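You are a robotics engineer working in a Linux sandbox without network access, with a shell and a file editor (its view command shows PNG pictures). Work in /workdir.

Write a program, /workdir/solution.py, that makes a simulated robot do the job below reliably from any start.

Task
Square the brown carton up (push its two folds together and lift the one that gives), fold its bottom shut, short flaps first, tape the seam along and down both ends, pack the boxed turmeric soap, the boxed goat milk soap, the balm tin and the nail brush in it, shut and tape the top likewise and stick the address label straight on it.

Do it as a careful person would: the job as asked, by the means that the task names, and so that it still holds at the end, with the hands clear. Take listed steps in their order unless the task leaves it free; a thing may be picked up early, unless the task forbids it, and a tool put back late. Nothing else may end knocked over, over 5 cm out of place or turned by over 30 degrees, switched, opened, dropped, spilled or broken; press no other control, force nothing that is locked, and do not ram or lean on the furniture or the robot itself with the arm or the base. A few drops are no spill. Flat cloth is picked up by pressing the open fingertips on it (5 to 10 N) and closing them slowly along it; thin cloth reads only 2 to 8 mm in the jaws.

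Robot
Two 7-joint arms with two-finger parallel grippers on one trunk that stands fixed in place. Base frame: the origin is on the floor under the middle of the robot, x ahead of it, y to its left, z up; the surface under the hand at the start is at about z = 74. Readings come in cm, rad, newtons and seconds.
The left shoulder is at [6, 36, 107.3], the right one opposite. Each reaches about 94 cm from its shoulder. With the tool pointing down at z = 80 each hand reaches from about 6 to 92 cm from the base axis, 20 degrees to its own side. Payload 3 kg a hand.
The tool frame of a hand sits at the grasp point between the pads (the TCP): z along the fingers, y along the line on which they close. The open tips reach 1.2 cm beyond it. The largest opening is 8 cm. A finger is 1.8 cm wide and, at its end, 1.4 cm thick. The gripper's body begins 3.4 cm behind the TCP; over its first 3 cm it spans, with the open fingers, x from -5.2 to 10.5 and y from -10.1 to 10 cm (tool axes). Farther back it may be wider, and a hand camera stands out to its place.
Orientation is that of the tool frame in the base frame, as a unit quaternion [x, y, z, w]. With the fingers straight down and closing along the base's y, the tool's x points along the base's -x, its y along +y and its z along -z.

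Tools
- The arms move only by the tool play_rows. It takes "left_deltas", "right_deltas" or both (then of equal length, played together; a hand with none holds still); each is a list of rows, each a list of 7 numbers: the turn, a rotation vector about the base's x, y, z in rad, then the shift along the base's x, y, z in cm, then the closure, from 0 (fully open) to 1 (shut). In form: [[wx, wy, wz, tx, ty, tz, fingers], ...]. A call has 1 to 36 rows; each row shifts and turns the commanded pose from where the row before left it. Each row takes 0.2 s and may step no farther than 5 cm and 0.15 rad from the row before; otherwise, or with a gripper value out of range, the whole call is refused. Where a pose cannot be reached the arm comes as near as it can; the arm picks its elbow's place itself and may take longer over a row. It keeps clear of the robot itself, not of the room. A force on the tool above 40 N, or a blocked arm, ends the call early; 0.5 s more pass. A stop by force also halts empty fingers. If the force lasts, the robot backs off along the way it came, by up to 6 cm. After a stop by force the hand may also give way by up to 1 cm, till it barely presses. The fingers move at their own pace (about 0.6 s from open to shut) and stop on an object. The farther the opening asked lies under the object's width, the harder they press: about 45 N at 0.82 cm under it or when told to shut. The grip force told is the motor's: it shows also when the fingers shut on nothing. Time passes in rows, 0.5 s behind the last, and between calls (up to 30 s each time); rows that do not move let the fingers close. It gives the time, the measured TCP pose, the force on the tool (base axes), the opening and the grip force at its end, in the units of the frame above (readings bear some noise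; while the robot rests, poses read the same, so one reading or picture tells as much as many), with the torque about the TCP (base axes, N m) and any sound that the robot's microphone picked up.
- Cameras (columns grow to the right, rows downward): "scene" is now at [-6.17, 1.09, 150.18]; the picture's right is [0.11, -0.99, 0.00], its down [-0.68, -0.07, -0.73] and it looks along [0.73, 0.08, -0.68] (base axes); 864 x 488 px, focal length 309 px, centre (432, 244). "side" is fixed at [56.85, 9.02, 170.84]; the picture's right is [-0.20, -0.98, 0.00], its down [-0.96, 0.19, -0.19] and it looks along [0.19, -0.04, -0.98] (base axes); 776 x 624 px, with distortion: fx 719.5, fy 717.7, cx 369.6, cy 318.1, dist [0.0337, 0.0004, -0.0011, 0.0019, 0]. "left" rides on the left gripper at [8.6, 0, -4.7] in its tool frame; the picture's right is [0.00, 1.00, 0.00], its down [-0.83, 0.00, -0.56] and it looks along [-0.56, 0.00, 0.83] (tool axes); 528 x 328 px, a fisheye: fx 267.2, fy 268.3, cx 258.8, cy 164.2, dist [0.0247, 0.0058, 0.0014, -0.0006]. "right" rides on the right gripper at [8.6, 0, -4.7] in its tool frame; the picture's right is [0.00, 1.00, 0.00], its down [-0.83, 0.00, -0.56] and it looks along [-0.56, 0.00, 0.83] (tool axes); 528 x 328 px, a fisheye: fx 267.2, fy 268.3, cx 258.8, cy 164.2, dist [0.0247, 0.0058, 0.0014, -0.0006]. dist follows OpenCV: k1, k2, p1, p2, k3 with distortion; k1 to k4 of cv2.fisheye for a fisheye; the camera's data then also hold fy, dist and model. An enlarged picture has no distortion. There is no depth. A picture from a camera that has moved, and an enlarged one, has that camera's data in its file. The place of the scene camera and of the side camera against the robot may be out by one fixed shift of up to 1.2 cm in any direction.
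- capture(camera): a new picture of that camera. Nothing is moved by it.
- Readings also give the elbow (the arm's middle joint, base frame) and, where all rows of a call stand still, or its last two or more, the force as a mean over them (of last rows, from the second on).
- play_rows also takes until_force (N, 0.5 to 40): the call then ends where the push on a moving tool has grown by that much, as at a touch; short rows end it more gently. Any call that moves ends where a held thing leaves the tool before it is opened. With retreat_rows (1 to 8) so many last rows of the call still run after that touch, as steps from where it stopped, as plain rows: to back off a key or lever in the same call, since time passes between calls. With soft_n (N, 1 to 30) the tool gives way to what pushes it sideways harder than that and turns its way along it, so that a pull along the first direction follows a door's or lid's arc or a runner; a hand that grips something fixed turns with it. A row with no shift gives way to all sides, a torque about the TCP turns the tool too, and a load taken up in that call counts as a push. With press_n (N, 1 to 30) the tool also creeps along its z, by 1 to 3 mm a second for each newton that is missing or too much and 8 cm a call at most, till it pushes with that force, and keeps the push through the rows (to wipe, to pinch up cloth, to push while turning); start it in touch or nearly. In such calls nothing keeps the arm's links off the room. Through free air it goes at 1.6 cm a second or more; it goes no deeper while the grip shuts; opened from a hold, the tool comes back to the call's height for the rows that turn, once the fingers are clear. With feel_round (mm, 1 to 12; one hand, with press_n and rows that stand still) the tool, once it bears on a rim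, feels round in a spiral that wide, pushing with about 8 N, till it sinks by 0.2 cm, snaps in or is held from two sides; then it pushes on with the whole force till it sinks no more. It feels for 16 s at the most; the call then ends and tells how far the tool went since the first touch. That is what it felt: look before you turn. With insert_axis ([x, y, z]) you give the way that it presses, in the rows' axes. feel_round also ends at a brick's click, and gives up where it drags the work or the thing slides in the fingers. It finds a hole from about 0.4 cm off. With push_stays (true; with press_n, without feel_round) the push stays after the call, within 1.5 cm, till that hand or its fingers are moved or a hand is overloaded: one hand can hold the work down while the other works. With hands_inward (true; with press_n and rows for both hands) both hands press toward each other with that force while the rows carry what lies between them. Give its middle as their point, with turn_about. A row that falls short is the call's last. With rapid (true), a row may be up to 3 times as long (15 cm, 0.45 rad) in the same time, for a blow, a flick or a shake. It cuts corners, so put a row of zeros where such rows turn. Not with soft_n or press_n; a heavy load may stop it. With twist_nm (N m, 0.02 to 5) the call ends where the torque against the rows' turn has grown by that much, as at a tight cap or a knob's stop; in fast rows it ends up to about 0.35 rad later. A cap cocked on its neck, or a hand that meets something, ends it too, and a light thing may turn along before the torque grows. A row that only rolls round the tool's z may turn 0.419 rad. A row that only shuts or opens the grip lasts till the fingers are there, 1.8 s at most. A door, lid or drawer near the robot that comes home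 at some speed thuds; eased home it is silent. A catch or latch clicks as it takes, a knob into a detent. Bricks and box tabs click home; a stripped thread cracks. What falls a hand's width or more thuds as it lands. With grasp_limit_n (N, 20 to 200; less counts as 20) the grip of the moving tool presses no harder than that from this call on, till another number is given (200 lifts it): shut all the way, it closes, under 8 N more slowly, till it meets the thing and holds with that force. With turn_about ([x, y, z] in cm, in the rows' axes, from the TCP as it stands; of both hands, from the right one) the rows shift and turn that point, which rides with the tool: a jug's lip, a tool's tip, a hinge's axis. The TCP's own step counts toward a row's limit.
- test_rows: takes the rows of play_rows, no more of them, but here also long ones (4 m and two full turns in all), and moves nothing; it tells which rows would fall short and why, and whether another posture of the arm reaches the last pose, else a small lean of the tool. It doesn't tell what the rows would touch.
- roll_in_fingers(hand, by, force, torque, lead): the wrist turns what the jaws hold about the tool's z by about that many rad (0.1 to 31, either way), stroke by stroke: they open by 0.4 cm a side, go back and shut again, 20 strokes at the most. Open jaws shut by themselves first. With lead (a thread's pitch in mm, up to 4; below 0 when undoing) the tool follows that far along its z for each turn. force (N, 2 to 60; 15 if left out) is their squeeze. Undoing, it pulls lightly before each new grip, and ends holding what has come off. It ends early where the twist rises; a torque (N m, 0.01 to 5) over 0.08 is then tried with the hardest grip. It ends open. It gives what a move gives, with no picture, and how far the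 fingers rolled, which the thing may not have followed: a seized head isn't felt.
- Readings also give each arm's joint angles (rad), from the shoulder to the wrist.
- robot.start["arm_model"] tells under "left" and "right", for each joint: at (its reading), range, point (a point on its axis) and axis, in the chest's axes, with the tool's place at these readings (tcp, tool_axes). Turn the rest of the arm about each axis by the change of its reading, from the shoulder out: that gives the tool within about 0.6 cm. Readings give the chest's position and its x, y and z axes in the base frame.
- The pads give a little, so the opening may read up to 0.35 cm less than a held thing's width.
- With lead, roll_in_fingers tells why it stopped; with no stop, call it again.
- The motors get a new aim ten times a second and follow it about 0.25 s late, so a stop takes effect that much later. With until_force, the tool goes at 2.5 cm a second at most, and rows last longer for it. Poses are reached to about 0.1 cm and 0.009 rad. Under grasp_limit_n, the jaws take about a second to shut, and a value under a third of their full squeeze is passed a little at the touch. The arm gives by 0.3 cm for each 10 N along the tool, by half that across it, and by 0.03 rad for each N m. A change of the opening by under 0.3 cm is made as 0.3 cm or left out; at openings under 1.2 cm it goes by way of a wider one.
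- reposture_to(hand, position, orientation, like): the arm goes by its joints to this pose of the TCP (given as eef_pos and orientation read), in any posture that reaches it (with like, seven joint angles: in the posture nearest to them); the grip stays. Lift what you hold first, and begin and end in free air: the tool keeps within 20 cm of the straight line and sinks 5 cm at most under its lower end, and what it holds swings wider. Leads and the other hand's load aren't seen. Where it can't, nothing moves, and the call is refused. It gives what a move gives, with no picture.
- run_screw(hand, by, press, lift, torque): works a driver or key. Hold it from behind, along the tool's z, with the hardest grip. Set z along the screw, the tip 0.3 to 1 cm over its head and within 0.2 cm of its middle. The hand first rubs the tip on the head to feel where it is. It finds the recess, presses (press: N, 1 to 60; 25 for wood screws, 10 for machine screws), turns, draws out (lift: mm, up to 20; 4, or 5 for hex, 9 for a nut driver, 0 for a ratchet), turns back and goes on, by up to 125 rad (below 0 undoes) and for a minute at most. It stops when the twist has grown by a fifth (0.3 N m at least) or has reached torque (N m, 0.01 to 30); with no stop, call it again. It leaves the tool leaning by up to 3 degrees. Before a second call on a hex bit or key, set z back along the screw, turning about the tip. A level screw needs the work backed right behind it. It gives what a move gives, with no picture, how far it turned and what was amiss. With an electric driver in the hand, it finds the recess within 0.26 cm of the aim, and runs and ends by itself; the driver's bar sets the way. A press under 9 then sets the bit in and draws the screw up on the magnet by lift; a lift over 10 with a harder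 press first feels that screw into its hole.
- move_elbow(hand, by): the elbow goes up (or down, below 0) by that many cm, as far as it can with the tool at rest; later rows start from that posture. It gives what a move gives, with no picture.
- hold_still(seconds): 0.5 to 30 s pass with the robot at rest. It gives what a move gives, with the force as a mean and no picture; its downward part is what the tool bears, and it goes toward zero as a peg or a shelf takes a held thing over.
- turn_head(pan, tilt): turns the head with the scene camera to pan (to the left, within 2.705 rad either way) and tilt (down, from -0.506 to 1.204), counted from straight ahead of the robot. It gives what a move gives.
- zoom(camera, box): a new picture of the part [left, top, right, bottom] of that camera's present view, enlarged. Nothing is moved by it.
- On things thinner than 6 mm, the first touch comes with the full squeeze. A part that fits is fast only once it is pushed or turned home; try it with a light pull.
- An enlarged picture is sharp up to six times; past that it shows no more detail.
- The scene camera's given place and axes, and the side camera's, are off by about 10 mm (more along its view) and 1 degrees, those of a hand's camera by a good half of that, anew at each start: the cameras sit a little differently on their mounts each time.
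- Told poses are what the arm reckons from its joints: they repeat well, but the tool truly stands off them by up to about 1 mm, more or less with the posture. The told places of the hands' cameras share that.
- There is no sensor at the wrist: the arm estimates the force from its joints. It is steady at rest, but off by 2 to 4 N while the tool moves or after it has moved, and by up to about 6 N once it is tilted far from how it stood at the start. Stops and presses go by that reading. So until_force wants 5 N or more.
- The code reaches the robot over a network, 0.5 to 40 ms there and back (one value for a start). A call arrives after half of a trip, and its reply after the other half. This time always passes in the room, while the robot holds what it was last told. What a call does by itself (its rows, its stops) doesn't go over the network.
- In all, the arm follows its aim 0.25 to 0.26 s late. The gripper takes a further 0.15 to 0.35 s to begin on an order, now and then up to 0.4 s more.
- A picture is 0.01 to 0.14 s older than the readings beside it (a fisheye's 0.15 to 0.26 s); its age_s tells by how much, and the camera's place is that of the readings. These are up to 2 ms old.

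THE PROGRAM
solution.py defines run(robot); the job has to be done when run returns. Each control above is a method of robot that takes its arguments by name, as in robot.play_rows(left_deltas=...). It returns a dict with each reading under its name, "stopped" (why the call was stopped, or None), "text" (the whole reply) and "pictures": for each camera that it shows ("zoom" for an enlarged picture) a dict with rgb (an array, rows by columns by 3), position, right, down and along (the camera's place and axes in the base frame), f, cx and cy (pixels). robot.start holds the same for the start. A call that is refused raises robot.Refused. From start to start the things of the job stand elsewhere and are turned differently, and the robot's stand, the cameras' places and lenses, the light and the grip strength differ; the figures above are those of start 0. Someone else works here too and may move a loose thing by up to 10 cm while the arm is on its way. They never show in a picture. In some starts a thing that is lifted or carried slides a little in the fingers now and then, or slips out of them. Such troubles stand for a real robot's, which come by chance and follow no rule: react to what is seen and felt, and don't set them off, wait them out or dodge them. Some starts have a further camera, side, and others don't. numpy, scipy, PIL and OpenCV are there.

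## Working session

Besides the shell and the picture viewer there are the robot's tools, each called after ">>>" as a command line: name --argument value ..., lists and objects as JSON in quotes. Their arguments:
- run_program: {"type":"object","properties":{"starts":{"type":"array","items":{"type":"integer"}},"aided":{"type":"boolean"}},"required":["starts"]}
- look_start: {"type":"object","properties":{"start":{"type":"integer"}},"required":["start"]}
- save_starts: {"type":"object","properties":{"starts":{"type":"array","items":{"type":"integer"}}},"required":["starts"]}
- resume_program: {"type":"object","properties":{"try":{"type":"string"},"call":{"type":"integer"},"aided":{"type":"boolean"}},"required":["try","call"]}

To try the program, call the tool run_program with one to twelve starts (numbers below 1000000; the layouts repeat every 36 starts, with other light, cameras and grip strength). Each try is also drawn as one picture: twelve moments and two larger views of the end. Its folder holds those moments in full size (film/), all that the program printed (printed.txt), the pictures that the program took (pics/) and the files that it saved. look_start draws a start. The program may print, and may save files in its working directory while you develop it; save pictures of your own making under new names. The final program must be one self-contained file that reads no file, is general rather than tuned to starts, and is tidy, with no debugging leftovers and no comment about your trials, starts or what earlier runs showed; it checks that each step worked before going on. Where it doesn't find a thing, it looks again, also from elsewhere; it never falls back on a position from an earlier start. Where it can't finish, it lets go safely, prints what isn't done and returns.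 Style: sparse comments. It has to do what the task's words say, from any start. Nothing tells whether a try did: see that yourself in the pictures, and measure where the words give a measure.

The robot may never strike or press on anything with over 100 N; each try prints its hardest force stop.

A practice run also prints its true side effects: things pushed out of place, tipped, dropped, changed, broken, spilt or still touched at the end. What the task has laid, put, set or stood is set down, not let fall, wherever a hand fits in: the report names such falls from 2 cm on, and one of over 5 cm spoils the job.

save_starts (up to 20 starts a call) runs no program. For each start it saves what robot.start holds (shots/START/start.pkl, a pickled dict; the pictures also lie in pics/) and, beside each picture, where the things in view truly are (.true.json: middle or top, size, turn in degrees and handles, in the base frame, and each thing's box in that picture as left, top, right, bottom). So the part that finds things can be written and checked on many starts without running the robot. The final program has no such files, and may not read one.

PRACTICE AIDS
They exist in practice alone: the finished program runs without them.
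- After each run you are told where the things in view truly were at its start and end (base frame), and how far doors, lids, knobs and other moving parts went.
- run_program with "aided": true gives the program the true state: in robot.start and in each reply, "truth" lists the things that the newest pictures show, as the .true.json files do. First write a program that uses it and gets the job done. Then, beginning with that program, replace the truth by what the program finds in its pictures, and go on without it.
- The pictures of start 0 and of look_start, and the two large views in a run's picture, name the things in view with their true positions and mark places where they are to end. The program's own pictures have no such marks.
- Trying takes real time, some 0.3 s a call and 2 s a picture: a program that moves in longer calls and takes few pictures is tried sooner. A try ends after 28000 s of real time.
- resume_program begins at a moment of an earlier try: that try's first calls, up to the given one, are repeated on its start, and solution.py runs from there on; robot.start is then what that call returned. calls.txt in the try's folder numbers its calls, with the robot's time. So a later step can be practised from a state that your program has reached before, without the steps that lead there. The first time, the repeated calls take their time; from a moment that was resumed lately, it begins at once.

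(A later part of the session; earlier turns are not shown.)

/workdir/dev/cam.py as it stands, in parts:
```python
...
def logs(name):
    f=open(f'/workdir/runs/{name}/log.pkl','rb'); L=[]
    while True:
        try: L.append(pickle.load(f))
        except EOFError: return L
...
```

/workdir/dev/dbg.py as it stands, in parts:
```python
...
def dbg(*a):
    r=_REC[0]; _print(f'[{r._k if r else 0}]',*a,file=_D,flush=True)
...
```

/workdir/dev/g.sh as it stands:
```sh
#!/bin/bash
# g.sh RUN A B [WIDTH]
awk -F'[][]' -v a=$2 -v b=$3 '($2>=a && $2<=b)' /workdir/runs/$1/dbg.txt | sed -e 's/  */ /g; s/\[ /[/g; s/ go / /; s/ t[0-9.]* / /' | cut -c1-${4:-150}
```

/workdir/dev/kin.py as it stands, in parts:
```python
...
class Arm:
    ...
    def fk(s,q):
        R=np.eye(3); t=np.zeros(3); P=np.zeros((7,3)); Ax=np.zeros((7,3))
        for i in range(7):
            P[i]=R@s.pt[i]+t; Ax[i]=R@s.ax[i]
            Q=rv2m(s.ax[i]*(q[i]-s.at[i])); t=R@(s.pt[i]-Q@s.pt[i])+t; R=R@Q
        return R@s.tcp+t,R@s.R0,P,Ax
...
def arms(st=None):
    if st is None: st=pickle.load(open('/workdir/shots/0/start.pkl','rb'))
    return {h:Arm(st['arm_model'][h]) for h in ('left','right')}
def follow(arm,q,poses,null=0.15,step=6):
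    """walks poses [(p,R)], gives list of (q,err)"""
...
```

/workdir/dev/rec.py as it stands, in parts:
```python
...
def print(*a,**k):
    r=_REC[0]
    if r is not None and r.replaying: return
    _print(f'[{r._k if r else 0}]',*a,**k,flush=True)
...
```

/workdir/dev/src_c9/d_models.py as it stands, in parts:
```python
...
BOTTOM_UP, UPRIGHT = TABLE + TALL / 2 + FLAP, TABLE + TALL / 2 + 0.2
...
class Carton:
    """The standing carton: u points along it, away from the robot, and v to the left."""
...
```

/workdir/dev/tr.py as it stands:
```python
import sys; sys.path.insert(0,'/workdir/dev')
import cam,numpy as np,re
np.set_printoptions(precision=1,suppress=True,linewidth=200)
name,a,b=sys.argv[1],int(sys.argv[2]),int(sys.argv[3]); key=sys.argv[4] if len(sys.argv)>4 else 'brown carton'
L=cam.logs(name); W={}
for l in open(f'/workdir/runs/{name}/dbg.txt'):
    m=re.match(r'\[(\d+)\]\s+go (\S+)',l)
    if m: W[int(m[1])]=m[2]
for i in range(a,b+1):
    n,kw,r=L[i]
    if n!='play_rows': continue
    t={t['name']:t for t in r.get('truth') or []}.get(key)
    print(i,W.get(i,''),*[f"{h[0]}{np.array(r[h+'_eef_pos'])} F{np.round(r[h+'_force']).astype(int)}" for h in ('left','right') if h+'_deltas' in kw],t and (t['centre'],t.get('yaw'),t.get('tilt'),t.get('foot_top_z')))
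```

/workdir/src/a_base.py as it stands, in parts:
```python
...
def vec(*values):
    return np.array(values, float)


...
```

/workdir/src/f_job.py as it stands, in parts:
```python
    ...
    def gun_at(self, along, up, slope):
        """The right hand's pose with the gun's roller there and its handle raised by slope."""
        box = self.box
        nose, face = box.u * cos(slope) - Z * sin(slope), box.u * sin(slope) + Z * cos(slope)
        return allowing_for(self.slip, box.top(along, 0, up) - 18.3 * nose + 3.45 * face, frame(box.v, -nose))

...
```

View /workdir/dev/s.png

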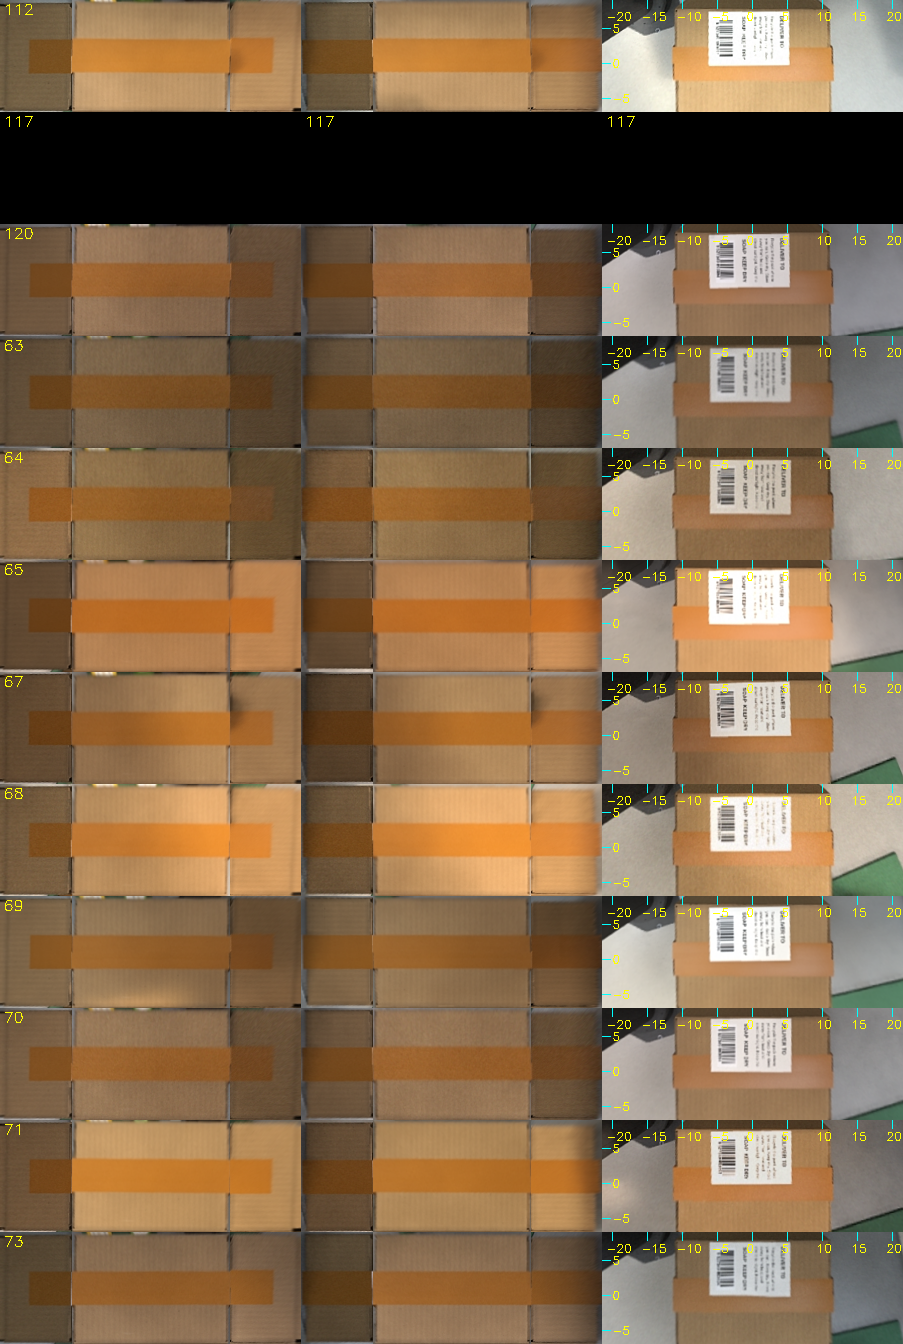

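```bash
cd /workdir; for s in 117 69 112; do grep -h "held_gun" runs/077_start$s/dbg.txt | sed -e 's/  */ /g' | cut -c1-110 | head -22; echo; done; dev/g.sh 077_start117 149 166 160; dev/g.sh 077_start117 55 66 200;  dev/g.sh 077_start71 512 519 250
```

```text
[165] SEE held_gun [ 0.23 0.13 18.45] 0.80 | TRUE [ 5.08 0.05 -1.55] [-3.71 1.73 1.44] 74.0 109
[187] SEE held_gun [ 0.45 0.09 18.61] 0.85 | TRUE [ 5.28 0.06 -1.66] [-3.53 1.8 1.42] 74.0 109
[209] SEE held_gun [ 0.4 0.13 18.63] 0.83 | TRUE [ 5.32 0.01 -1.66] [-3.58 1.7 1.45] 74.0 109
[231] SEE held_gun [ 0.32 0.16 18.28] 0.82 | TRUE [ 5.21 -0.01 -1.54] [-3.67 1.73 1.5 ] 74.0 109
[262] SEE held_gun [ 0.04 0.17 18.31] 0.83 | TRUE [ 4.89 0.03 -1.52] [-3.99 1.7 1.42] 74.0 108
[284] SEE held_gun [ 0.08 0.16 18.08] 0.81 | TRUE [ 4.86 0. -1.57] [-3.94 1.73 1.43] 74.0 108
[306] SEE held_gun [-0.02 0.25 18.34] 0.83 | TRUE [ 4.84 0. -1.52] [-4.06 1.72 1.49] 74.0 109
[328] SEE held_gun [-0.1 0.25 18.37] 0.86 | TRUE [ 4.77 -0.01 -1.42] [-4.13 1.75 1.51] 74.0 109
[360] SEE held_gun [ 0.04 0.12 17.62] 0.83 | TRUE [ 5. -0.03 -1.54] [-3.9 1.7 1.37] 74.0 108
[382] SEE held_gun [ 0.07 0.14 18.01] 0.81 | TRUE [ 4.89 -0.03 -1.59] [-3.91 1.71 1.33] 73.0 108
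[404] SEE held_gun [ 0.13 0.11 18.1 ] 0.84 | TRUE [ 4.97 -0.01 -1.59] [-3.83 1.73 1.33] 73.0 108
[426] SEE held_gun [-0. 0.27 18.37] 0.84 | TRUE [ 4.9 0.02 -1.42] [-4. 1.76 1.58] 74.0 109
[459] SEE held_gun [ 0.1 0.16 17.68] 0.84 | TRUE [ 5.02 -0.01 -1.54] [-3.88 1.75 1.38] 74.0 108
[483] SEE held_gun [ 0.23 0.05 18.06] 0.84 | TRUE [ 5.11 -0.01 -1.59] [-3.7 1.76 1.37] 74.0 109
[507] SEE held_gun [ 0.14 0.12 18.29] 0.84 | TRUE [ 5.08 0.05 -1.61] [-3.83 1.69 1.42] 74.0 109
[531] SEE held_gun [ 0.76 2.37 14.03] 0.70 | TRUE [5.84 0.01 0.98] [-3.16 1.71 3.68] 74.0 107
[559] SEE held_gun [ 0.13 0.13 18.05] 0.86 | TRUE [ 4.97 0.03 -1.62] [-3.83 1.72 1.41] 73.0 109
[581] SEE held_gun [ 0.36 0.08 17.99] 0.82 | TRUE [ 5.3 0.03 -1.6 ] [-3.61 1.75 1.38] 74.0 109
[603] SEE held_gun [ 0.4 0.04 18.39] 0.84 | TRUE [ 5.26 -0. -1.72] [-3.54 1.81 1.33] 73.0 109
[625] SEE held_gun [ 0.2 0.07 17.91] 0.85 | TRUE [ 5.09 0.02 -1.62] [-3.81 1.72 1.4 ] 73.0 108

[162] SEE held_gun [ 0.13 0.38 20.15] 0.79 | TRUE [ 5.03 0.07 -1.5 ] [-3.78 1.78 1.58] 71.0 109
[184] SEE held_gun [-0.14 0.06 17.26] 0.81 | TRUE [ 4.8 0.01 -1.58] [-4.02 1.74 1.44] 72.0 109
[206] SEE held_gun [ 0.13 -0.09 17.65] 0.77 | TRUE [ 5.04 -0. -1.75] [-3.78 1.74 1.18] 72.0 108
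[228] SEE held_gun [ 0.4 -0.17 3.77] 0.79 | TRUE [ 5.63 0. -0.6 ] [-3.78 1.69 -0.14] 70.0 93
[543] SEE held_gun [-0.05 0.31 18.52] 0.75 | TRUE [ 4.83 -0.05 -1.41] [-3.95 1.75 1.78] 72.0 109
[565] SEE held_gun [0.13 0.04 9.57] 0.78 | TRUE [ 5.22 -0.01 -0.89] [-3.98 1.71 0.51] 71.0 99
[587] SEE held_gun [-0.12 0.02 17.49] 0.79 | TRUE [ 4.92 -0.05 -1.57] [-4.02 1.75 1.37] 71.0 109
[610] SEE held_gun [ 0.04 0.24 19.63] 0.79 | TRUE [ 4.91 -0.04 -1.57] [-3.93 1.73 1.39] 70.0 109
[641] SEE held_gun [ 0.04 0.18 18.72] 0.79 | TRUE [ 5. -0.02 -1.5 ] [-3.9 1.78 1.56] 71.0 109
[664] SEE held_gun [ 0. 0.15 18.29] 0.76 | TRUE [ 4.97 0.05 -1.55] [-3.93 1.77 1.47] 71.0 109
[687] SEE held_gun [-0.03 0.33 20.01] 0.76 | TRUE [ 4.88 0.01 -1.51] [-3.92 1.68 1.53] 70.0 109
[710] SEE held_gun [-0.1 0.18 12.89] 0.76 | TRUE [ 4.99 0.02 -1.13] [-4.1 1.76 0.97] 72.0 103
[740] SEE held_gun [-0.1 0.23 18.6 ] 0.81 | TRUE [ 4.87 0.02 -1.47] [-3.93 1.73 1.61] 71.0 109
[763] SEE held_gun [-0.06 0.35 19.82] 0.79 | TRUE [ 4.78 -0.04 -1.44] [-4.03 1.66 1.63] 72.0 109
[786] SEE held_gun [-0.07 0.26 18.34] 0.76 | TRUE [ 4.88 0.05 -1.44] [-4.02 1.78 1.64] 72.0 110
[809] SEE held_gun [ 0.08 0.1 11.94] 0.78 | TRUE [ 5.15 -0.03 -1.02] [-4.05 1.71 0.72] 71.0 101
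[840] SEE held_gun [-0.19 0.09 18. ] 0.79 | TRUE [ 4.83 -0.07 -1.53] [-4.07 1.7 1.38] 72.0 109
[863] SEE held_gun [ 0.03 0.27 19.78] 0.79 | TRUE [ 4.91 0.02 -1.53] [-3.99 1.75 1.47] 71.0 109
[886] SEE held_gun [ 0.05 0.16 19.43] 0.79 | TRUE [ 5.01 0.04 -1.64] [-3.84 1.69 1.36] 71.0 109
[909] SEE held_gun [0.13 0.04 0.77] 0.79 | TRUE [ 5.37 0.05 -0.22] [-3.94 1.73 -0.19] 47.0 91

[162] SEE held_gun [ 0. -0.16 1.37] 0.81 | TRUE [ 5.3 -0.04 -0.15] [-4.01 1.64 0.04] 64.0 91
[469] SEE held_gun [-0.09 0.18 0.63] 0.78 | TRUE [5.16 0.01 0.18] [-4.24 1.78 0.22] 50.0 90

[149] take_gun:1084 r [73.48 -36.58 95.9 ] F[1 -1 4] w7.98 M[0.1 0.1 -0. ]
[151] SEE take_gun:1084 gun [68.48 -39.87 10.04] 1.00 | TRUE [72.2, -37.4, 77.4] yaw 10.0 tilt 0 [[63.3, -40.8, 77.4]]
[152] take_gun:1085 r [68.68 -39.69 84.46] F[2 -2 2] w6.39 M[0.1 0.2 0.2]
[154] FIT take_gun:1086 [68.45 -39.86 10.08] 0.96
[155] lift:1055 r [68.63 -39.72 77.43] F[1 0 3] w6.39
[156] lift:1057 r [68.63 -39.74 77.45] F[2 -1 1] w2.21
[157] lift:1060 r [68.62 -39.66 81.44] F[0 -3 -4] w2.21
[158] fetch_gun:1100 r [80.47 -24.9 116.83] F[1 -2 -4] w2.21 M[0. 0. 0.2]
[159] find_box:718 l [69.45 3.64 107.46] F[1 1 1] w0.0 e28
[161] SEE find_box:718 standing [67.04 -4.52 -16.33 90.78 73.67 72.95 50.74 50.3 ] 0.87 | TRUE mid [66.95 -4.5 86.4 ] front [69.2, 2.8, 86.4] yaw 164.0 tilt 90 
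[162] fetch_gun:1103 l [72.34 -8.8 125.77] F[2 0 0] w8.0 e25
[163] fetch_gun:1103 l [72.93 -11.67 129.84] F[1 2 -1] w8.0 e23
[165] SEE held_gun [0.23 0.13 18.45] 0.80 | TRUE [5.08 0.05 -1.55] [-3.71 1.73 1.44] 74.0 109
[166] put_back:1072 r [68.7 -39.72 87.46] F[-1 -2 -2] w2.21
[55] slide_to_edge:775 l [62.83 6.89 76.19] F[6 7 22] w0.0 e32 r [62.87 -13.05 76.47] F[9 -4 15] w0.0
[56] slide_to_edge:777 l [62.19 6.83 81.93] F[0 1 0] w0.0 e33 r [62.36 -13.06 81.87] F[1 -1 1] w0.0
[57] find_lying:706 l [60.35 9.55 97.47] F[1 2 1] w0.0 e33 r [60.53 -17.04 97.47] F[1 -1 2] w0.0
[58] find_lying:706 l [60.04 9.95 100.19] F[1 -1 2] w0.0 e33 r [60.13 -17.65 100.13] F[1 0 2] w0.0
[61] SEE find_lying:706 lying [62.34 1.84 0.11 2.57] 0.94 | TRUE mid [62.25 -5.6 74.65] front [62.2, 1.9, 74.2] yaw -90.0 tilt 0 th 2.0 kB0 kT0 fB0 fT0 lB0 lT0 rB-0
[62] open_folds:799 l [61.38 12.74 87.4 ] F[-2 2 4] w4.81 e36 r [61.61 -22.37 87.83] F[1 -2 4] w4.78
[63] open_folds:799 l [62.32 14.67 78.3 ] F[0 2 2] w4.81 e38 r [62.53 -25.75 79.13] F[0 0 3] w4.78
[64] open_folds:799 l [62.32 14.67 75.38] F[3 2 3] w4.81 e38 r [62.59 -25.81 75.94] F[-1 -1 3] w4.78
[65] open_folds:800 l [62.34 14.5 75.35] F[1 6 4] w4.81 e38 r [62.51 -25.57 75.95] F[2 -1 0] w4.78
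[66] open_folds:801 l [62.42 13.7 75.4 ] F[-1 28 6] w4.81 e37 r [62.72 -25.07 77.48] F[0 -25 2] w4.78
[512] tape:1184 l [50.41 3.5 92.98] F[0 0 0] w7.99 e29 r [75.62 -19.45 92.69] F[1 -4 0] w7.96
[513] tape:1184 l [44.7 1.21 92.29] F[0 -2 1] w7.99 e29 r [77.61 -12.97 91.51] F[1 -3 0] w7.96
[517] find_box:718 l [59.79 2.23 98.87] F[0 0 1] w0.0 e28 r [67.92 -13.53 98.95] F[0 -2 0] w0.0
[518] find_box:718 l [62.53 2.5 100.09] F[1 0 0] w0.0 e28 r [66.01 -13.69 100.41] F[1 -1 1] w0.0 >> stopped in row 4 (left hand): the arm was blocked (arm near the other arm); the commanded pose is now the measured one
[518] MISHAP a hand met something in its way ['tape:1187', 'find_box:718', 'search:690'] stopped in row 4 (left hand): the arm was blocked (arm near the other arm); the commanded pose is now the measured one
[519] let_go:678 l [62.52 2.5 100.13] F[1 -1 0] w3.2 e28
```

```bash
cd /workdir; cat dev/kin.py | head -70; dev/g.sh 077_start117 165 170 160; dev/g.sh 077_start117 621 632 200; python3 dev/tr.py 077_start117 625 630 "red tape gun"
```

```text
import numpy as np, pickle
from scipy.spatial.transform import Rotation as Rot
def rv2m(v):
    t=np.sqrt(v@v)
    if t<1e-12: return np.eye(3)
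    k=v/t; K=np.array([[0,-k[2],k[1]],[k[2],0,-k[0]],[-k[1],k[0],0]])
    return np.eye(3)+np.sin(t)*K+(1-np.cos(t))*K@K
def m2rv(R):
    v=np.array([R[2,1]-R[1,2],R[0,2]-R[2,0],R[1,0]-R[0,1]])/2; s=np.sqrt(v@v); c=(np.trace(R)-1)/2
    if s<1e-6: return v if c>0 else Rot.from_matrix(R).as_rotvec()
    return v/s*np.arctan2(s,c)
class Arm:
    def __init__(s,m,chest=(0,0,107.3)):
        s.at=np.array(m['at']); s.lim=np.array(m['range']); s.pt=np.array(m['point'])+chest
        s.ax=np.array(m['axis']); s.ax/=np.linalg.norm(s.ax,axis=1)[:,None]
        s.tcp=np.array(m['tcp'])+chest; s.R0=Rot.from_matrix(np.array(m['tool_axes']).T).as_matrix()
    def fk(s,q):
        R=np.eye(3); t=np.zeros(3); P=np.zeros((7,3)); Ax=np.zeros((7,3))
        for i in range(7):
            P[i]=R@s.pt[i]+t; Ax[i]=R@s.ax[i]
            Q=rv2m(s.ax[i]*(q[i]-s.at[i])); t=R@(s.pt[i]-Q@s.pt[i])+t; R=R@Q
        return R@s.tcp+t,R@s.R0,P,Ax
    def ik(s,p,R,q,n=60,null=0.0,pref=None):
        q=np.array(q,float); mid=s.lim.mean(1); half=(s.lim[:,1]-s.lim[:,0])/2
        for it in range(n):
            t,Q,P,Ax=s.fk(q)
            e=np.r_[(p-t)/30,m2rv(R@Q.T)]
            J=np.vstack([np.cross(Ax,t-P).T/30,Ax.T])
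            en=np.linalg.norm(e)
            if en<3e-4 and (null==0 or it>n*0.6): break
            Ji=J.T@np.linalg.inv(J@J.T+(1e-3+0.02*min(en,1)**2)*np.eye(6))
            dq=Ji@e
            if null and it<n*0.6:
                u=(q-mid)/half; g=-u**5*2 if pref is None else pref-q
                dq+=null*(g-Ji@(J@g))
            dq*=min(1,0.4/max(np.abs(dq).max(),1e-9))
            q=np.clip(q+dq,s.lim[:,0],s.lim[:,1])
        t,Q,P,Ax=s.fk(q)
        return q,np.linalg.norm(p-t)+30*np.linalg.norm(m2rv(R@Q.T))
    def margin(s,q):
        m=np.minimum(q-s.lim[:,0],s.lim[:,1]-q); m[3]=min(q[3]-0.467,s.lim[3,1]-q[3]); return m
def arms(st=None):
    if st is None: st=pickle.load(open('/workdir/shots/0/start.pkl','rb'))
    return {h:Arm(st['arm_model'][h]) for h in ('left','right')}
def follow(arm,q,poses,null=0.15,step=6):
    """walks poses [(p,R)], gives list of (q,err)"""
    out=[]; p0,R0=arm.fk(q)[:2]
    for p,R in [x[:2] for x in poses]:
        rv=m2rv(R@R0.T); n=int(max(np.linalg.norm(p-p0)/step,np.linalg.norm(rv)/0.25))+1; worst=0; mm=9
        for k in range(1,n+1):
            q,e=arm.ik(p0+(p-p0)*k/n,rv2m(rv*k/n)@R0,q,n=20,null=null); worst=max(worst,e); mm=min(mm,arm.margin(q).min())
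        out.append((q,worst,mm)); p0,R0=p,R
    return out
def report(arm,q,poses,tag=''):
    o=follow(arm,q,poses)
    for i,(q,e,m) in enumerate(o):
        P=arm.fk(q)[2]; print(tag,i,q.round(2),'err %.1f marg %.2f'%(e,m),'elb',P[3].round(0),'wr',P[5].round(0))
    return o[-1][0]
[165] SEE held_gun [0.23 0.13 18.45] 0.80 | TRUE [5.08 0.05 -1.55] [-3.71 1.73 1.44] 74.0 109
[166] put_back:1072 r [68.7 -39.72 87.46] F[-1 -2 -2] w2.21
[167] put_back:1073 r [68.71 -39.63 80.5 ] F[0 -3 1] w2.21
[168] put_back:1074 r [68.68 -39.65 77.64] F[-4 -2 3] w2.21
[169] put_back:1075 r [68.7 -39.62 77.66] F[-1 -1 3] w6.37
[170] put_back:1077 r [68.68 -39.61 96.04] F[2 -2 1] w6.37
[621] SEE find_box:718 standing [67.05 -4.54 -16.21 90.84 59.17 65.91 50.65 50.41] 0.91 | TRUE mid [66.95 -4.5 86.4 ] front [69.2, 2.8, 86.4] yaw 164.0 tilt 90 th 89.3 kB50 fB50 fT1 lB95 lT-0 rB91
[622] fetch_gun:1103 l [70.99 -3.11 117.48] F[2 2 0] w8.0 e34
[623] fetch_gun:1103 l [72.82 -11.59 129.7 ] F[2 0 0] w8.0 e25
[625] SEE held_gun [0.2 0.07 17.91] 0.85 | TRUE [5.09 0.02 -1.62] [-3.81 1.72 1.4 ] 73.0 108
[626] put_back:1072 r [67.68 -36.72 87.35] F[2 -2 -4] w2.21
[627] put_back:1073 r [67.7 -36.64 80.49] F[0 -2 0] w2.21
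[628] put_back:1074 r [67.71 -36.64 80.38] F[2 -1 -2] w2.19 >> stopped in row 2 (right hand): the force on the tool passed its limit at 47 N (the readings are from after the stop); the commanded pose 
[628] MISHAP a hand met something in its way ['tape:1180', 'fetch_gun:1107', 'put_back:1074'] stopped in row 2 (right hand): the force on the tool passed its limit at 47 N (the readings are from after
[629] let_go:680 r [67.68 -36.69 115.45] F[0 -1 -5] w2.16
[630] let_go:678 l [72.87 -11.56 129.65] F[3 1 -1] w8.0 e25
[631] let_go:679 l [71.26 -8.8 133.51] F[0 0 -1] w8.0 e28
[632] put_back:1072 r [67.58 -36.81 87.49] F[-1 -1 1] w2.19
626 put_back:1072 r[ 67.7 -36.7  87.3] F[ 2 -2 -4] ([71.6, -35.1, 86.0], -2.0, 18, [78.4, 93.6])
627 put_back:1073 r[ 67.7 -36.6  80.5] F[ 0 -2  0] ([71.7, -35.1, 79.7], -2.0, 9, [74.4, 85.1])
628 put_back:1074 r[ 67.7 -36.6  80.4] F[ 2 -1 -2] ([72.3, -35.1, 77.6], -2.0, 2, [74.2, 81.0])
629 let_go:680 r[ 67.7 -36.7 115.5] F[ 0 -1 -5] ([69.9, -35.1, 109.7], -2.0, 43, [97.0, 122.4])
630 let_go:678 l[ 72.9 -11.6 129.7] F[ 3  1 -1] ([69.9, -35.1, 109.7], -2.0, 43, [97.0, 122.4])
```

```bash
cd /workdir; cat > dev/com.py <<'E'
import sys,glob,re; sys.path.insert(0,'/workdir/dev')
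import cam,numpy as np
from scipy.spatial.transform import Rotation as Ro
np.set_printoptions(precision=3,suppress=True)
o=[]
for d in sorted(glob.glob('/workdir/runs/077*')):
    L=cam.logs(d.split('/')[-1])
    for i in range(3,len(L)-1):
        n,kw,r=L[i]
        if n=='play_rows' and kw.get('grasp_limit_n')==200 and 'right_deltas' in kw:
            a,b=L[i-2][2],L[i+1][2]
            t={t['name']:t for t in b['truth']}.get('red tape gun')
            if not t or t['tilt']>2: continue
            R=Ro.from_quat(b['right_orientation']).as_matrix()
            o.append(np.r_[R.T@(np.array(b['right_force'])-a['right_force']),R.T@(np.array(b['right_ft_torque'])-a['right_ft_torque'])])
o=np.array(o); print(len(o),o.mean(0),o.std(0)/len(o)**.5)
E
python3 dev/com.py; python3 - <<'E'
import sys; sys.path.insert(0,'/workdir/dev')
import cam,cv2,numpy as np
L=cam.logs('077_start69')
ims=[]
for i in range(146,166):
    n,kw,r=L[i]
    if n=='capture': print(i,kw); ims.append(r['pictures'][kw['camera']]['rgb'])
cv2.imwrite('/workdir/dev/s.png',np.hstack([ims[1],ims[-1]])[:,:,::-1])
E
```

```text
148 {'camera': 'right'}
151 {'camera': 'right'}
158 {'camera': 'left'}
162 {'camera': 'left'}Traceback (most recent call last):
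  File "/workdir/dev/com.py", line 15, in <module>
    o.append(np.r_[R.T@(np.array(b['right_force'])-a['right_force']),R.T@(np.array(b['right_ft_torque'])-a['right_ft_torque'])])
                                                   ~^^^^^^^^^^^^^^^
KeyError: 'right_force'
```

View /workdir/dev/s.png

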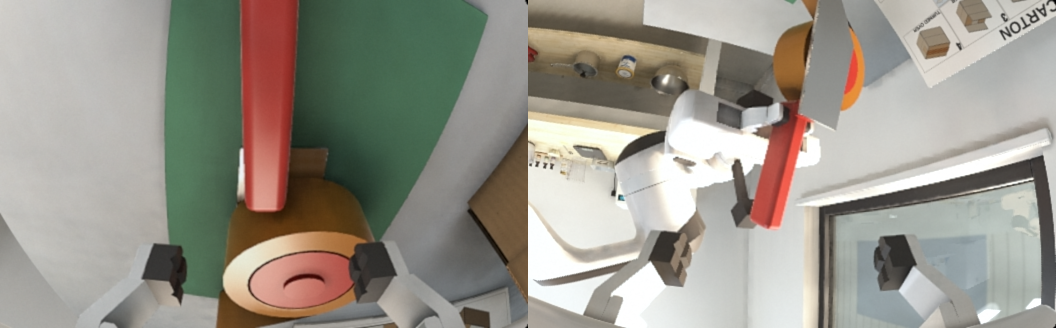

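```bash
cd /workdir; sed -i 's/a,b=L\[i-2\]\[2\]/a,b=L[i-1][2]/; s#runs/077\*#runs/07[237]*#' dev/com.py; python3 dev/com.py; cat > dev/k2.py <<'E'
import sys; sys.path.insert(0,'/workdir/dev')
import kin,cam,glob,numpy as np
src=''.join(open(f).read() for f in sorted(glob.glob('/workdir/src/*.py'))); exec(src)
np.set_printoptions(precision=2,suppress=True,linewidth=200)
L=cam.logs('077_start69'); A=kin.arms(L[0])['right']; q=L[155][2]['right_joint angles']
class J(Job):
    def __init__(s): pass
j=J()
for turn in (0,18.5):
  for x in (64,67.5):
    j.box=Carton([x,-4.2,-17,90,0,0,0,0],BOTTOM_UP); j.slip=vec(0,0,turn)
    P=[j.gun_at(*a) for a in ((15.5,5,90),(15,-4.2,102),(11,1,86),(2,1,82),(-9.5,1,61),(-13,-1,28),(-12.7,-5.6,28),(-12.7,-5.6,60),(-16,-5,60))]
    print(turn,x); o=kin.follow(A,q,P)
    print('  ',' | '.join('e%.1f m%.2f w%s'%(e,m,A.fk(q)[2][5].round(0)) for q,e,m in o))
E
python3 dev/k2.py
```

```text
78 [ 0.037 -0.041  5.211  0.071  0.281  0.109] [0.123 0.119 0.142 0.016 0.019 0.014]
0 64
   e0.0 m0.93 w[ 69. -27. 119.] | e0.0 m0.78 w[ 72. -28. 109.] | e0.0 m1.01 w[ 64. -26. 116.] | e0.0 m1.01 w[ 55. -23. 118.] | e0.0 m0.53 w[ 38. -18. 117.] | e0.0 m0.30 w[ 29. -15. 110.] | e0.0 m0.33 w[ 30. -16. 106.] | e0.0 m0.36 w[ 36. -17. 111.] | e0.0 m0.39 w[ 33. -16. 112.]
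0 67.5
   e0.0 m0.72 w[ 72. -27. 118.] | e0.0 m0.51 w[ 75. -28. 108.] | e0.0 m0.82 w[ 67. -26. 116.] | e0.0 m1.08 w[ 58. -23. 117.] | e0.0 m0.64 w[ 42. -18. 117.] | e0.0 m0.38 w[ 32. -15. 110.] | e0.0 m0.42 w[ 34. -16. 106.] | e0.0 m0.46 w[ 40. -18. 112.] | e0.0 m0.49 w[ 37. -16. 112.]
18.5 64
   e0.0 m0.74 w[ 68. -25. 123.] | e0.0 m0.62 w[ 73. -27. 114.] | e0.0 m0.82 w[ 63. -23. 121.] | e0.0 m1.05 w[ 53. -20. 122.] | e0.0 m0.61 w[ 36. -13. 122.] | e4.3 m0.00 w[ 25. -11. 114.] | e5.2 m0.00 w[ 27. -12. 109.] | e0.0 m0.03 w[ 34. -13. 116.] | e0.0 m0.35 w[ 31. -12. 117.]
18.5 67.5
   e0.0 m0.65 w[ 72. -26. 123.] | e0.0 m0.37 w[ 76. -27. 113.] | e0.0 m0.74 w[ 66. -23. 120.] | e0.0 m1.04 w[ 57. -20. 121.] | e0.0 m0.69 w[ 39. -13. 122.] | e1.0 m0.00 w[ 29. -11. 114.] | e1.5 m0.00 w[ 30. -12. 109.] | e0.0 m0.11 w[ 38. -13. 116.] | e0.0 m0.42 w[ 34. -12. 117.]
```

```bash
cd /workdir; cat > dev/sag.py <<'E'
import sys,glob,re; sys.path.insert(0,'/workdir/dev')
import cam,numpy as np
from scipy.spatial.transform import Rotation as Ro
for name in sys.argv[1:]:
    L=cam.logs(name); S={int(l[1:l.index(']')]):l for l in open(f'/workdir/runs/{name}/dbg.txt') if 'held_gun' in l}; o=[]
    for i in range(3,len(L)-1):
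        n,kw,r=L[i]
        if n=='play_rows' and kw.get('grasp_limit_n')==200 and 'right_deltas' in kw:
            b=L[i+1][2]; t={t['name']:t for t in b['truth']}.get('red tape gun'); k=min([k for k in S if k>i],default=None)
            R=Ro.from_quat(b['right_orientation']).as_matrix(); h=R.T@(np.array(t['handles'][0])-b['right_eef_pos'])
            o.append(f"{i}: x{h[0]-5.2:.1f} tilt {t['tilt']}->{k and S[k].split(']')[1].split()[-1]}")
    print(name,' | '.join(o[:12]))
E
python3 dev/sag.py 077_start117 077_start69 073_start58 073_start56 073_start52 073_start60 077_start112
```

```text
077_start117 156: x0.2 tilt 2->18.45 | 178: x0.4 tilt 1->18.61 | 200: x0.4 tilt 2->18.63 | 222: x0.2 tilt 1->18.28 | 253: x-0.1 tilt 6->18.31 | 275: x-0.1 tilt 1->18.08 | 297: x-0.2 tilt 6->18.34 | 319: x-0.3 tilt 9->18.37 | 351: x-0.1 tilt 12->17.62 | 373: x0.0 tilt 1->18.01 | 395: x-0.1 tilt 13->18.1 | 417: x-0.2 tilt 12->18.37
077_start69 153: x0.1 tilt 6->20.15 | 175: x-0.0 tilt 0->17.26 | 197: x0.3 tilt 0->17.65 | 219: x0.5 tilt 1->3.77 | 534: x-0.1 tilt 2->18.52 | 556: x0.1 tilt 9->9.57 | 578: x0.0 tilt 8->17.49 | 600: x0.0 tilt 6->19.63 | 632: x0.1 tilt 2->18.72 | 654: x0.1 tilt 3->18.29 | 677: x-0.2 tilt 10->20.01 | 700: x-0.2 tilt 12->12.89
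073_start58 152: x0.1 tilt 0->0.58 | 234: x-0.2 tilt 0->18.31 | 256: x0.1 tilt 0->-0.29 | 545: x0.1 tilt 1->18.7 | 567: x0.3 tilt 0->0.85
073_start56 152: x-0.0 tilt 4->4.98 | 431: x0.0 tilt 3->19.04 | 453: x0.0 tilt 2->2.49
073_start52 150: x-0.3 tilt 4->4.51 | 235: x0.1 tilt 0->0.53
073_start60 158: x-0.1 tilt 0->0.25 | 242: x0.0 tilt 2->1.73
077_start112 153: x0.1 tilt 1->1.37 | 460: x-0.2 tilt 0->0.63
```

```bash
cd /workdir; dev/g.sh 077_start67 297 305 200 | cut -c1-200; python3 dev/tr.py 077_start67 300 304 "boxed turmeric soap"; dev/g.sh 077_start112 299 306 200;  python3 dev/tr.py 077_start112 302 305 "balm tin"
```

```text
[297] take_good:1222 l [63.71 24.85 90.59] F[2 1 0] w7.95 e32
[298] take_good:1222 l [63.42 24.45 83.43] F[0 0 0] w7.95 e31
[300] FIT take_good:1223 [63.34 24.55 89.72 74.51] 0.98
[301] lift:1055 l [63.44 24.46 76.69] F[1 2 7] w7.95 e30
[302] lift:1057 l [63.37 24.39 76.54] F[-2 -1 5] w5.89 e30
[303] lift:1060 l [63.42 24.51 80.36] F[1 2 -1] w5.89 e30
[304] stow:1232 l [63.41 24.47 95.32] F[2 2 -1] w5.89 e32
[305] stow:1233 l [63.85 16.12 95.4 ] F[1 0 -1] w5.89 e30
301 lift:1055 l[63.4 24.5 76.7] F[1 2 7] ([63.3, 24.5, 75.8], -90.0, 0, [74.5, 77.1])
302 lift:1057 l[63.4 24.4 76.5] F[-2 -1  5] ([63.5, 24.7, 75.8], -93.0, 0, [74.5, 77.1])
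303 lift:1060 l[63.4 24.5 80.4] F[ 1  2 -1] ([63.6, 24.8, 79.6], -93.0, 0, [78.3, 80.9])
304 stow:1232 l[63.4 24.5 95.3] F[ 2  2 -1] ([63.5, 24.8, 94.6], -93.0, 0, [93.3, 95.9])
[299] take_good:1222 l [63.14 23.91 90.58] F[0 1 1] w7.96 e32
[300] take_good:1222 l [62.86 23.55 83.34] F[0 1 2] w7.96 e32
[302] FIT take_good:1223 [62.92 23.53 93.25 74.48] 0.90
[303] lift:1055 l [62.93 23.53 76.67] F[-2 3 10] w7.96 e31
[304] lift:1057 l [62.75 23.46 76.54] F[-4 1 8] w5.87 e30
[305] lift:1060 l [62.82 23.59 80.27] F[0 1 2] w5.87 e31
[306] stow:1232 l [62.89 23.55 95.4 ] F[-1 1 0] w5.69 e32
303 lift:1055 l[62.9 23.5 76.7] F[-2  3 10] ([73.0, 23.2, 75.8], -89.0, 0, [74.5, 77.1])
304 lift:1057 l[62.8 23.5 76.5] F[-4  1  8] ([73.7, 23.6, 75.8], -87.0, 0, [74.5, 77.1])
305 lift:1060 l[62.8 23.6 80.3] F[0 1 2] ([73.7, 23.6, 75.8], -87.0, 0, [74.5, 77.1])
```

```bash
cd /workdir; cat > dev/lean.py <<'E'
import sys,glob,re; sys.path.insert(0,'/workdir/dev')
import cam,numpy as np
from scipy.spatial.transform import Rotation as Ro
for d in sorted(sum((glob.glob(f'/workdir/runs/{a}*') for a in sys.argv[1:]),[])):
    name=d.split('/')[-1]; L=cam.logs(name); o=[]
    for i in range(3,len(L)-1):
        n,kw,r=L[i]
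        if n=='play_rows' and kw.get('grasp_limit_n')==20:
            a=L[i-1][2]; R=Ro.from_quat(a['left_orientation']).as_matrix()
            o.append(f"y{np.degrees(np.arctan2(R[1,0],R[0,0]))%360:.0f} l{np.degrees(np.arcsin(R[2,1])):.0f} F{a['left_force'][2]:.0f} w{r['left_width']:.1f}")
    print(name[4:],' | '.join(o))
E
python3 dev/lean.py 077 073_start5[34689] 073_start61 072_start4[1236]
```

```text
start41 y275 l0 F1 w5.6 | y280 l0 F1 w5.6 | y0 l0 F2 w5.2 | y86 l0 F0 w3.5
start42 y90 l0 F1 w5.6 | y275 l0 F1 w5.6 | y0 l0 F2 w5.3 | y82 l-0 F2 w3.5
start43 y270 l0 F3 w5.6 | y275 l-0 F2 w5.6 | y0 l0 F2 w5.2 | y261 l0 F2 w3.5
start46 y261 l0 F1 w5.6 | y266 l0 F1 w5.6 | y360 l0 F1 w5.2 | y252 l0 F0 w3.5
start53 y268 l0 F-5 w5.6 | y273 l0 F-2 w5.6 | y0 l0 F-2 w5.2 | y256 l-10 F-2 w3.6
start54 y270 l0 F1 w5.6 | y275 l0 F-0 w5.6 | y0 l0 F1 w5.3 | y259 l-10 F1 w3.6
start56 y264 l0 F0 w5.6 | y269 l0 F2 w5.6 | y360 l0 F-1 w5.2 | y74 l0 F-2 w3.5
start58 y91 l0 F0 w5.6 | y275 l0 F0 w5.6 | y360 l0 F1 w5.3 | y82 l0 F1 w3.5
start59 y95 l0 F2 w5.6 | y280 l0 F4 w0.0 | y297 l0 F2 w5.6 | y0 l0 F2 w5.3 | y265 l0 F2 w3.5
start61 y103 l0 F-1 w5.6 | y288 l-0 F1 w5.6 | y0 l0 F0 w5.2 | y94 l0 F0 w3.5
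start112 y98 l10 F10 w5.9 | y280 l-0 F1 w5.6 | y360 l-0 F1 w5.3 | y85 l-0 F2 w3.5
start117 
start120 y90 l0 F-1 w5.6 | y274 l0 F-1 w5.6 | y360 l0 F1 w5.2 | y261 l0 F-1 w3.5
start63 y267 l-0 F2 w5.6 | y271 l-0 F2 w5.6 | y360 l0 F-1 w5.2 | y78 l0 F1 w3.5
start64 y88 l10 F4 w5.8 | y269 l-0 F-2 w5.6 | y0 l0 F2 w5.2 | y74 l0 F3 w3.5
start65 y78 l0 F1 w5.6 | y262 l0 F0 w5.6 | y0 l0 F0 w5.3 | y248 l0 F0 w3.5
start67 y94 l10 F7 w5.9 | y277 l-0 F-0 w5.6 | y360 l-0 F0 w5.3 | y263 l0 F-1 w3.5
start68 y92 l0 F1 w5.6 | y277 l0 F1 w5.6 | y0 l0 F-0 w5.3 | y263 l0 F0 w3.5
start69 y95 l0 F0 w5.6 | y280 l0 F1 w5.6 | y30 l-0 F-0 w5.2 | y85 l0 F2 w3.5
start70 y93 l0 F2 w5.6 | y278 l0 F-1 w5.6 | y0 l0 F-0 w5.2 | y263 l0 F-1 w3.5
start71 y92 l0 F2 w5.6 | y277 l0 F0 w5.6 | y0 l0 F1 w5.3 | y260 l-10 F2 w3.7
start73 y95 l0 F0 w5.6 | y280 l0 F0 w5.6 | y360 l0 F1 w5.3 | y265 l0 F-2 w3.5
```

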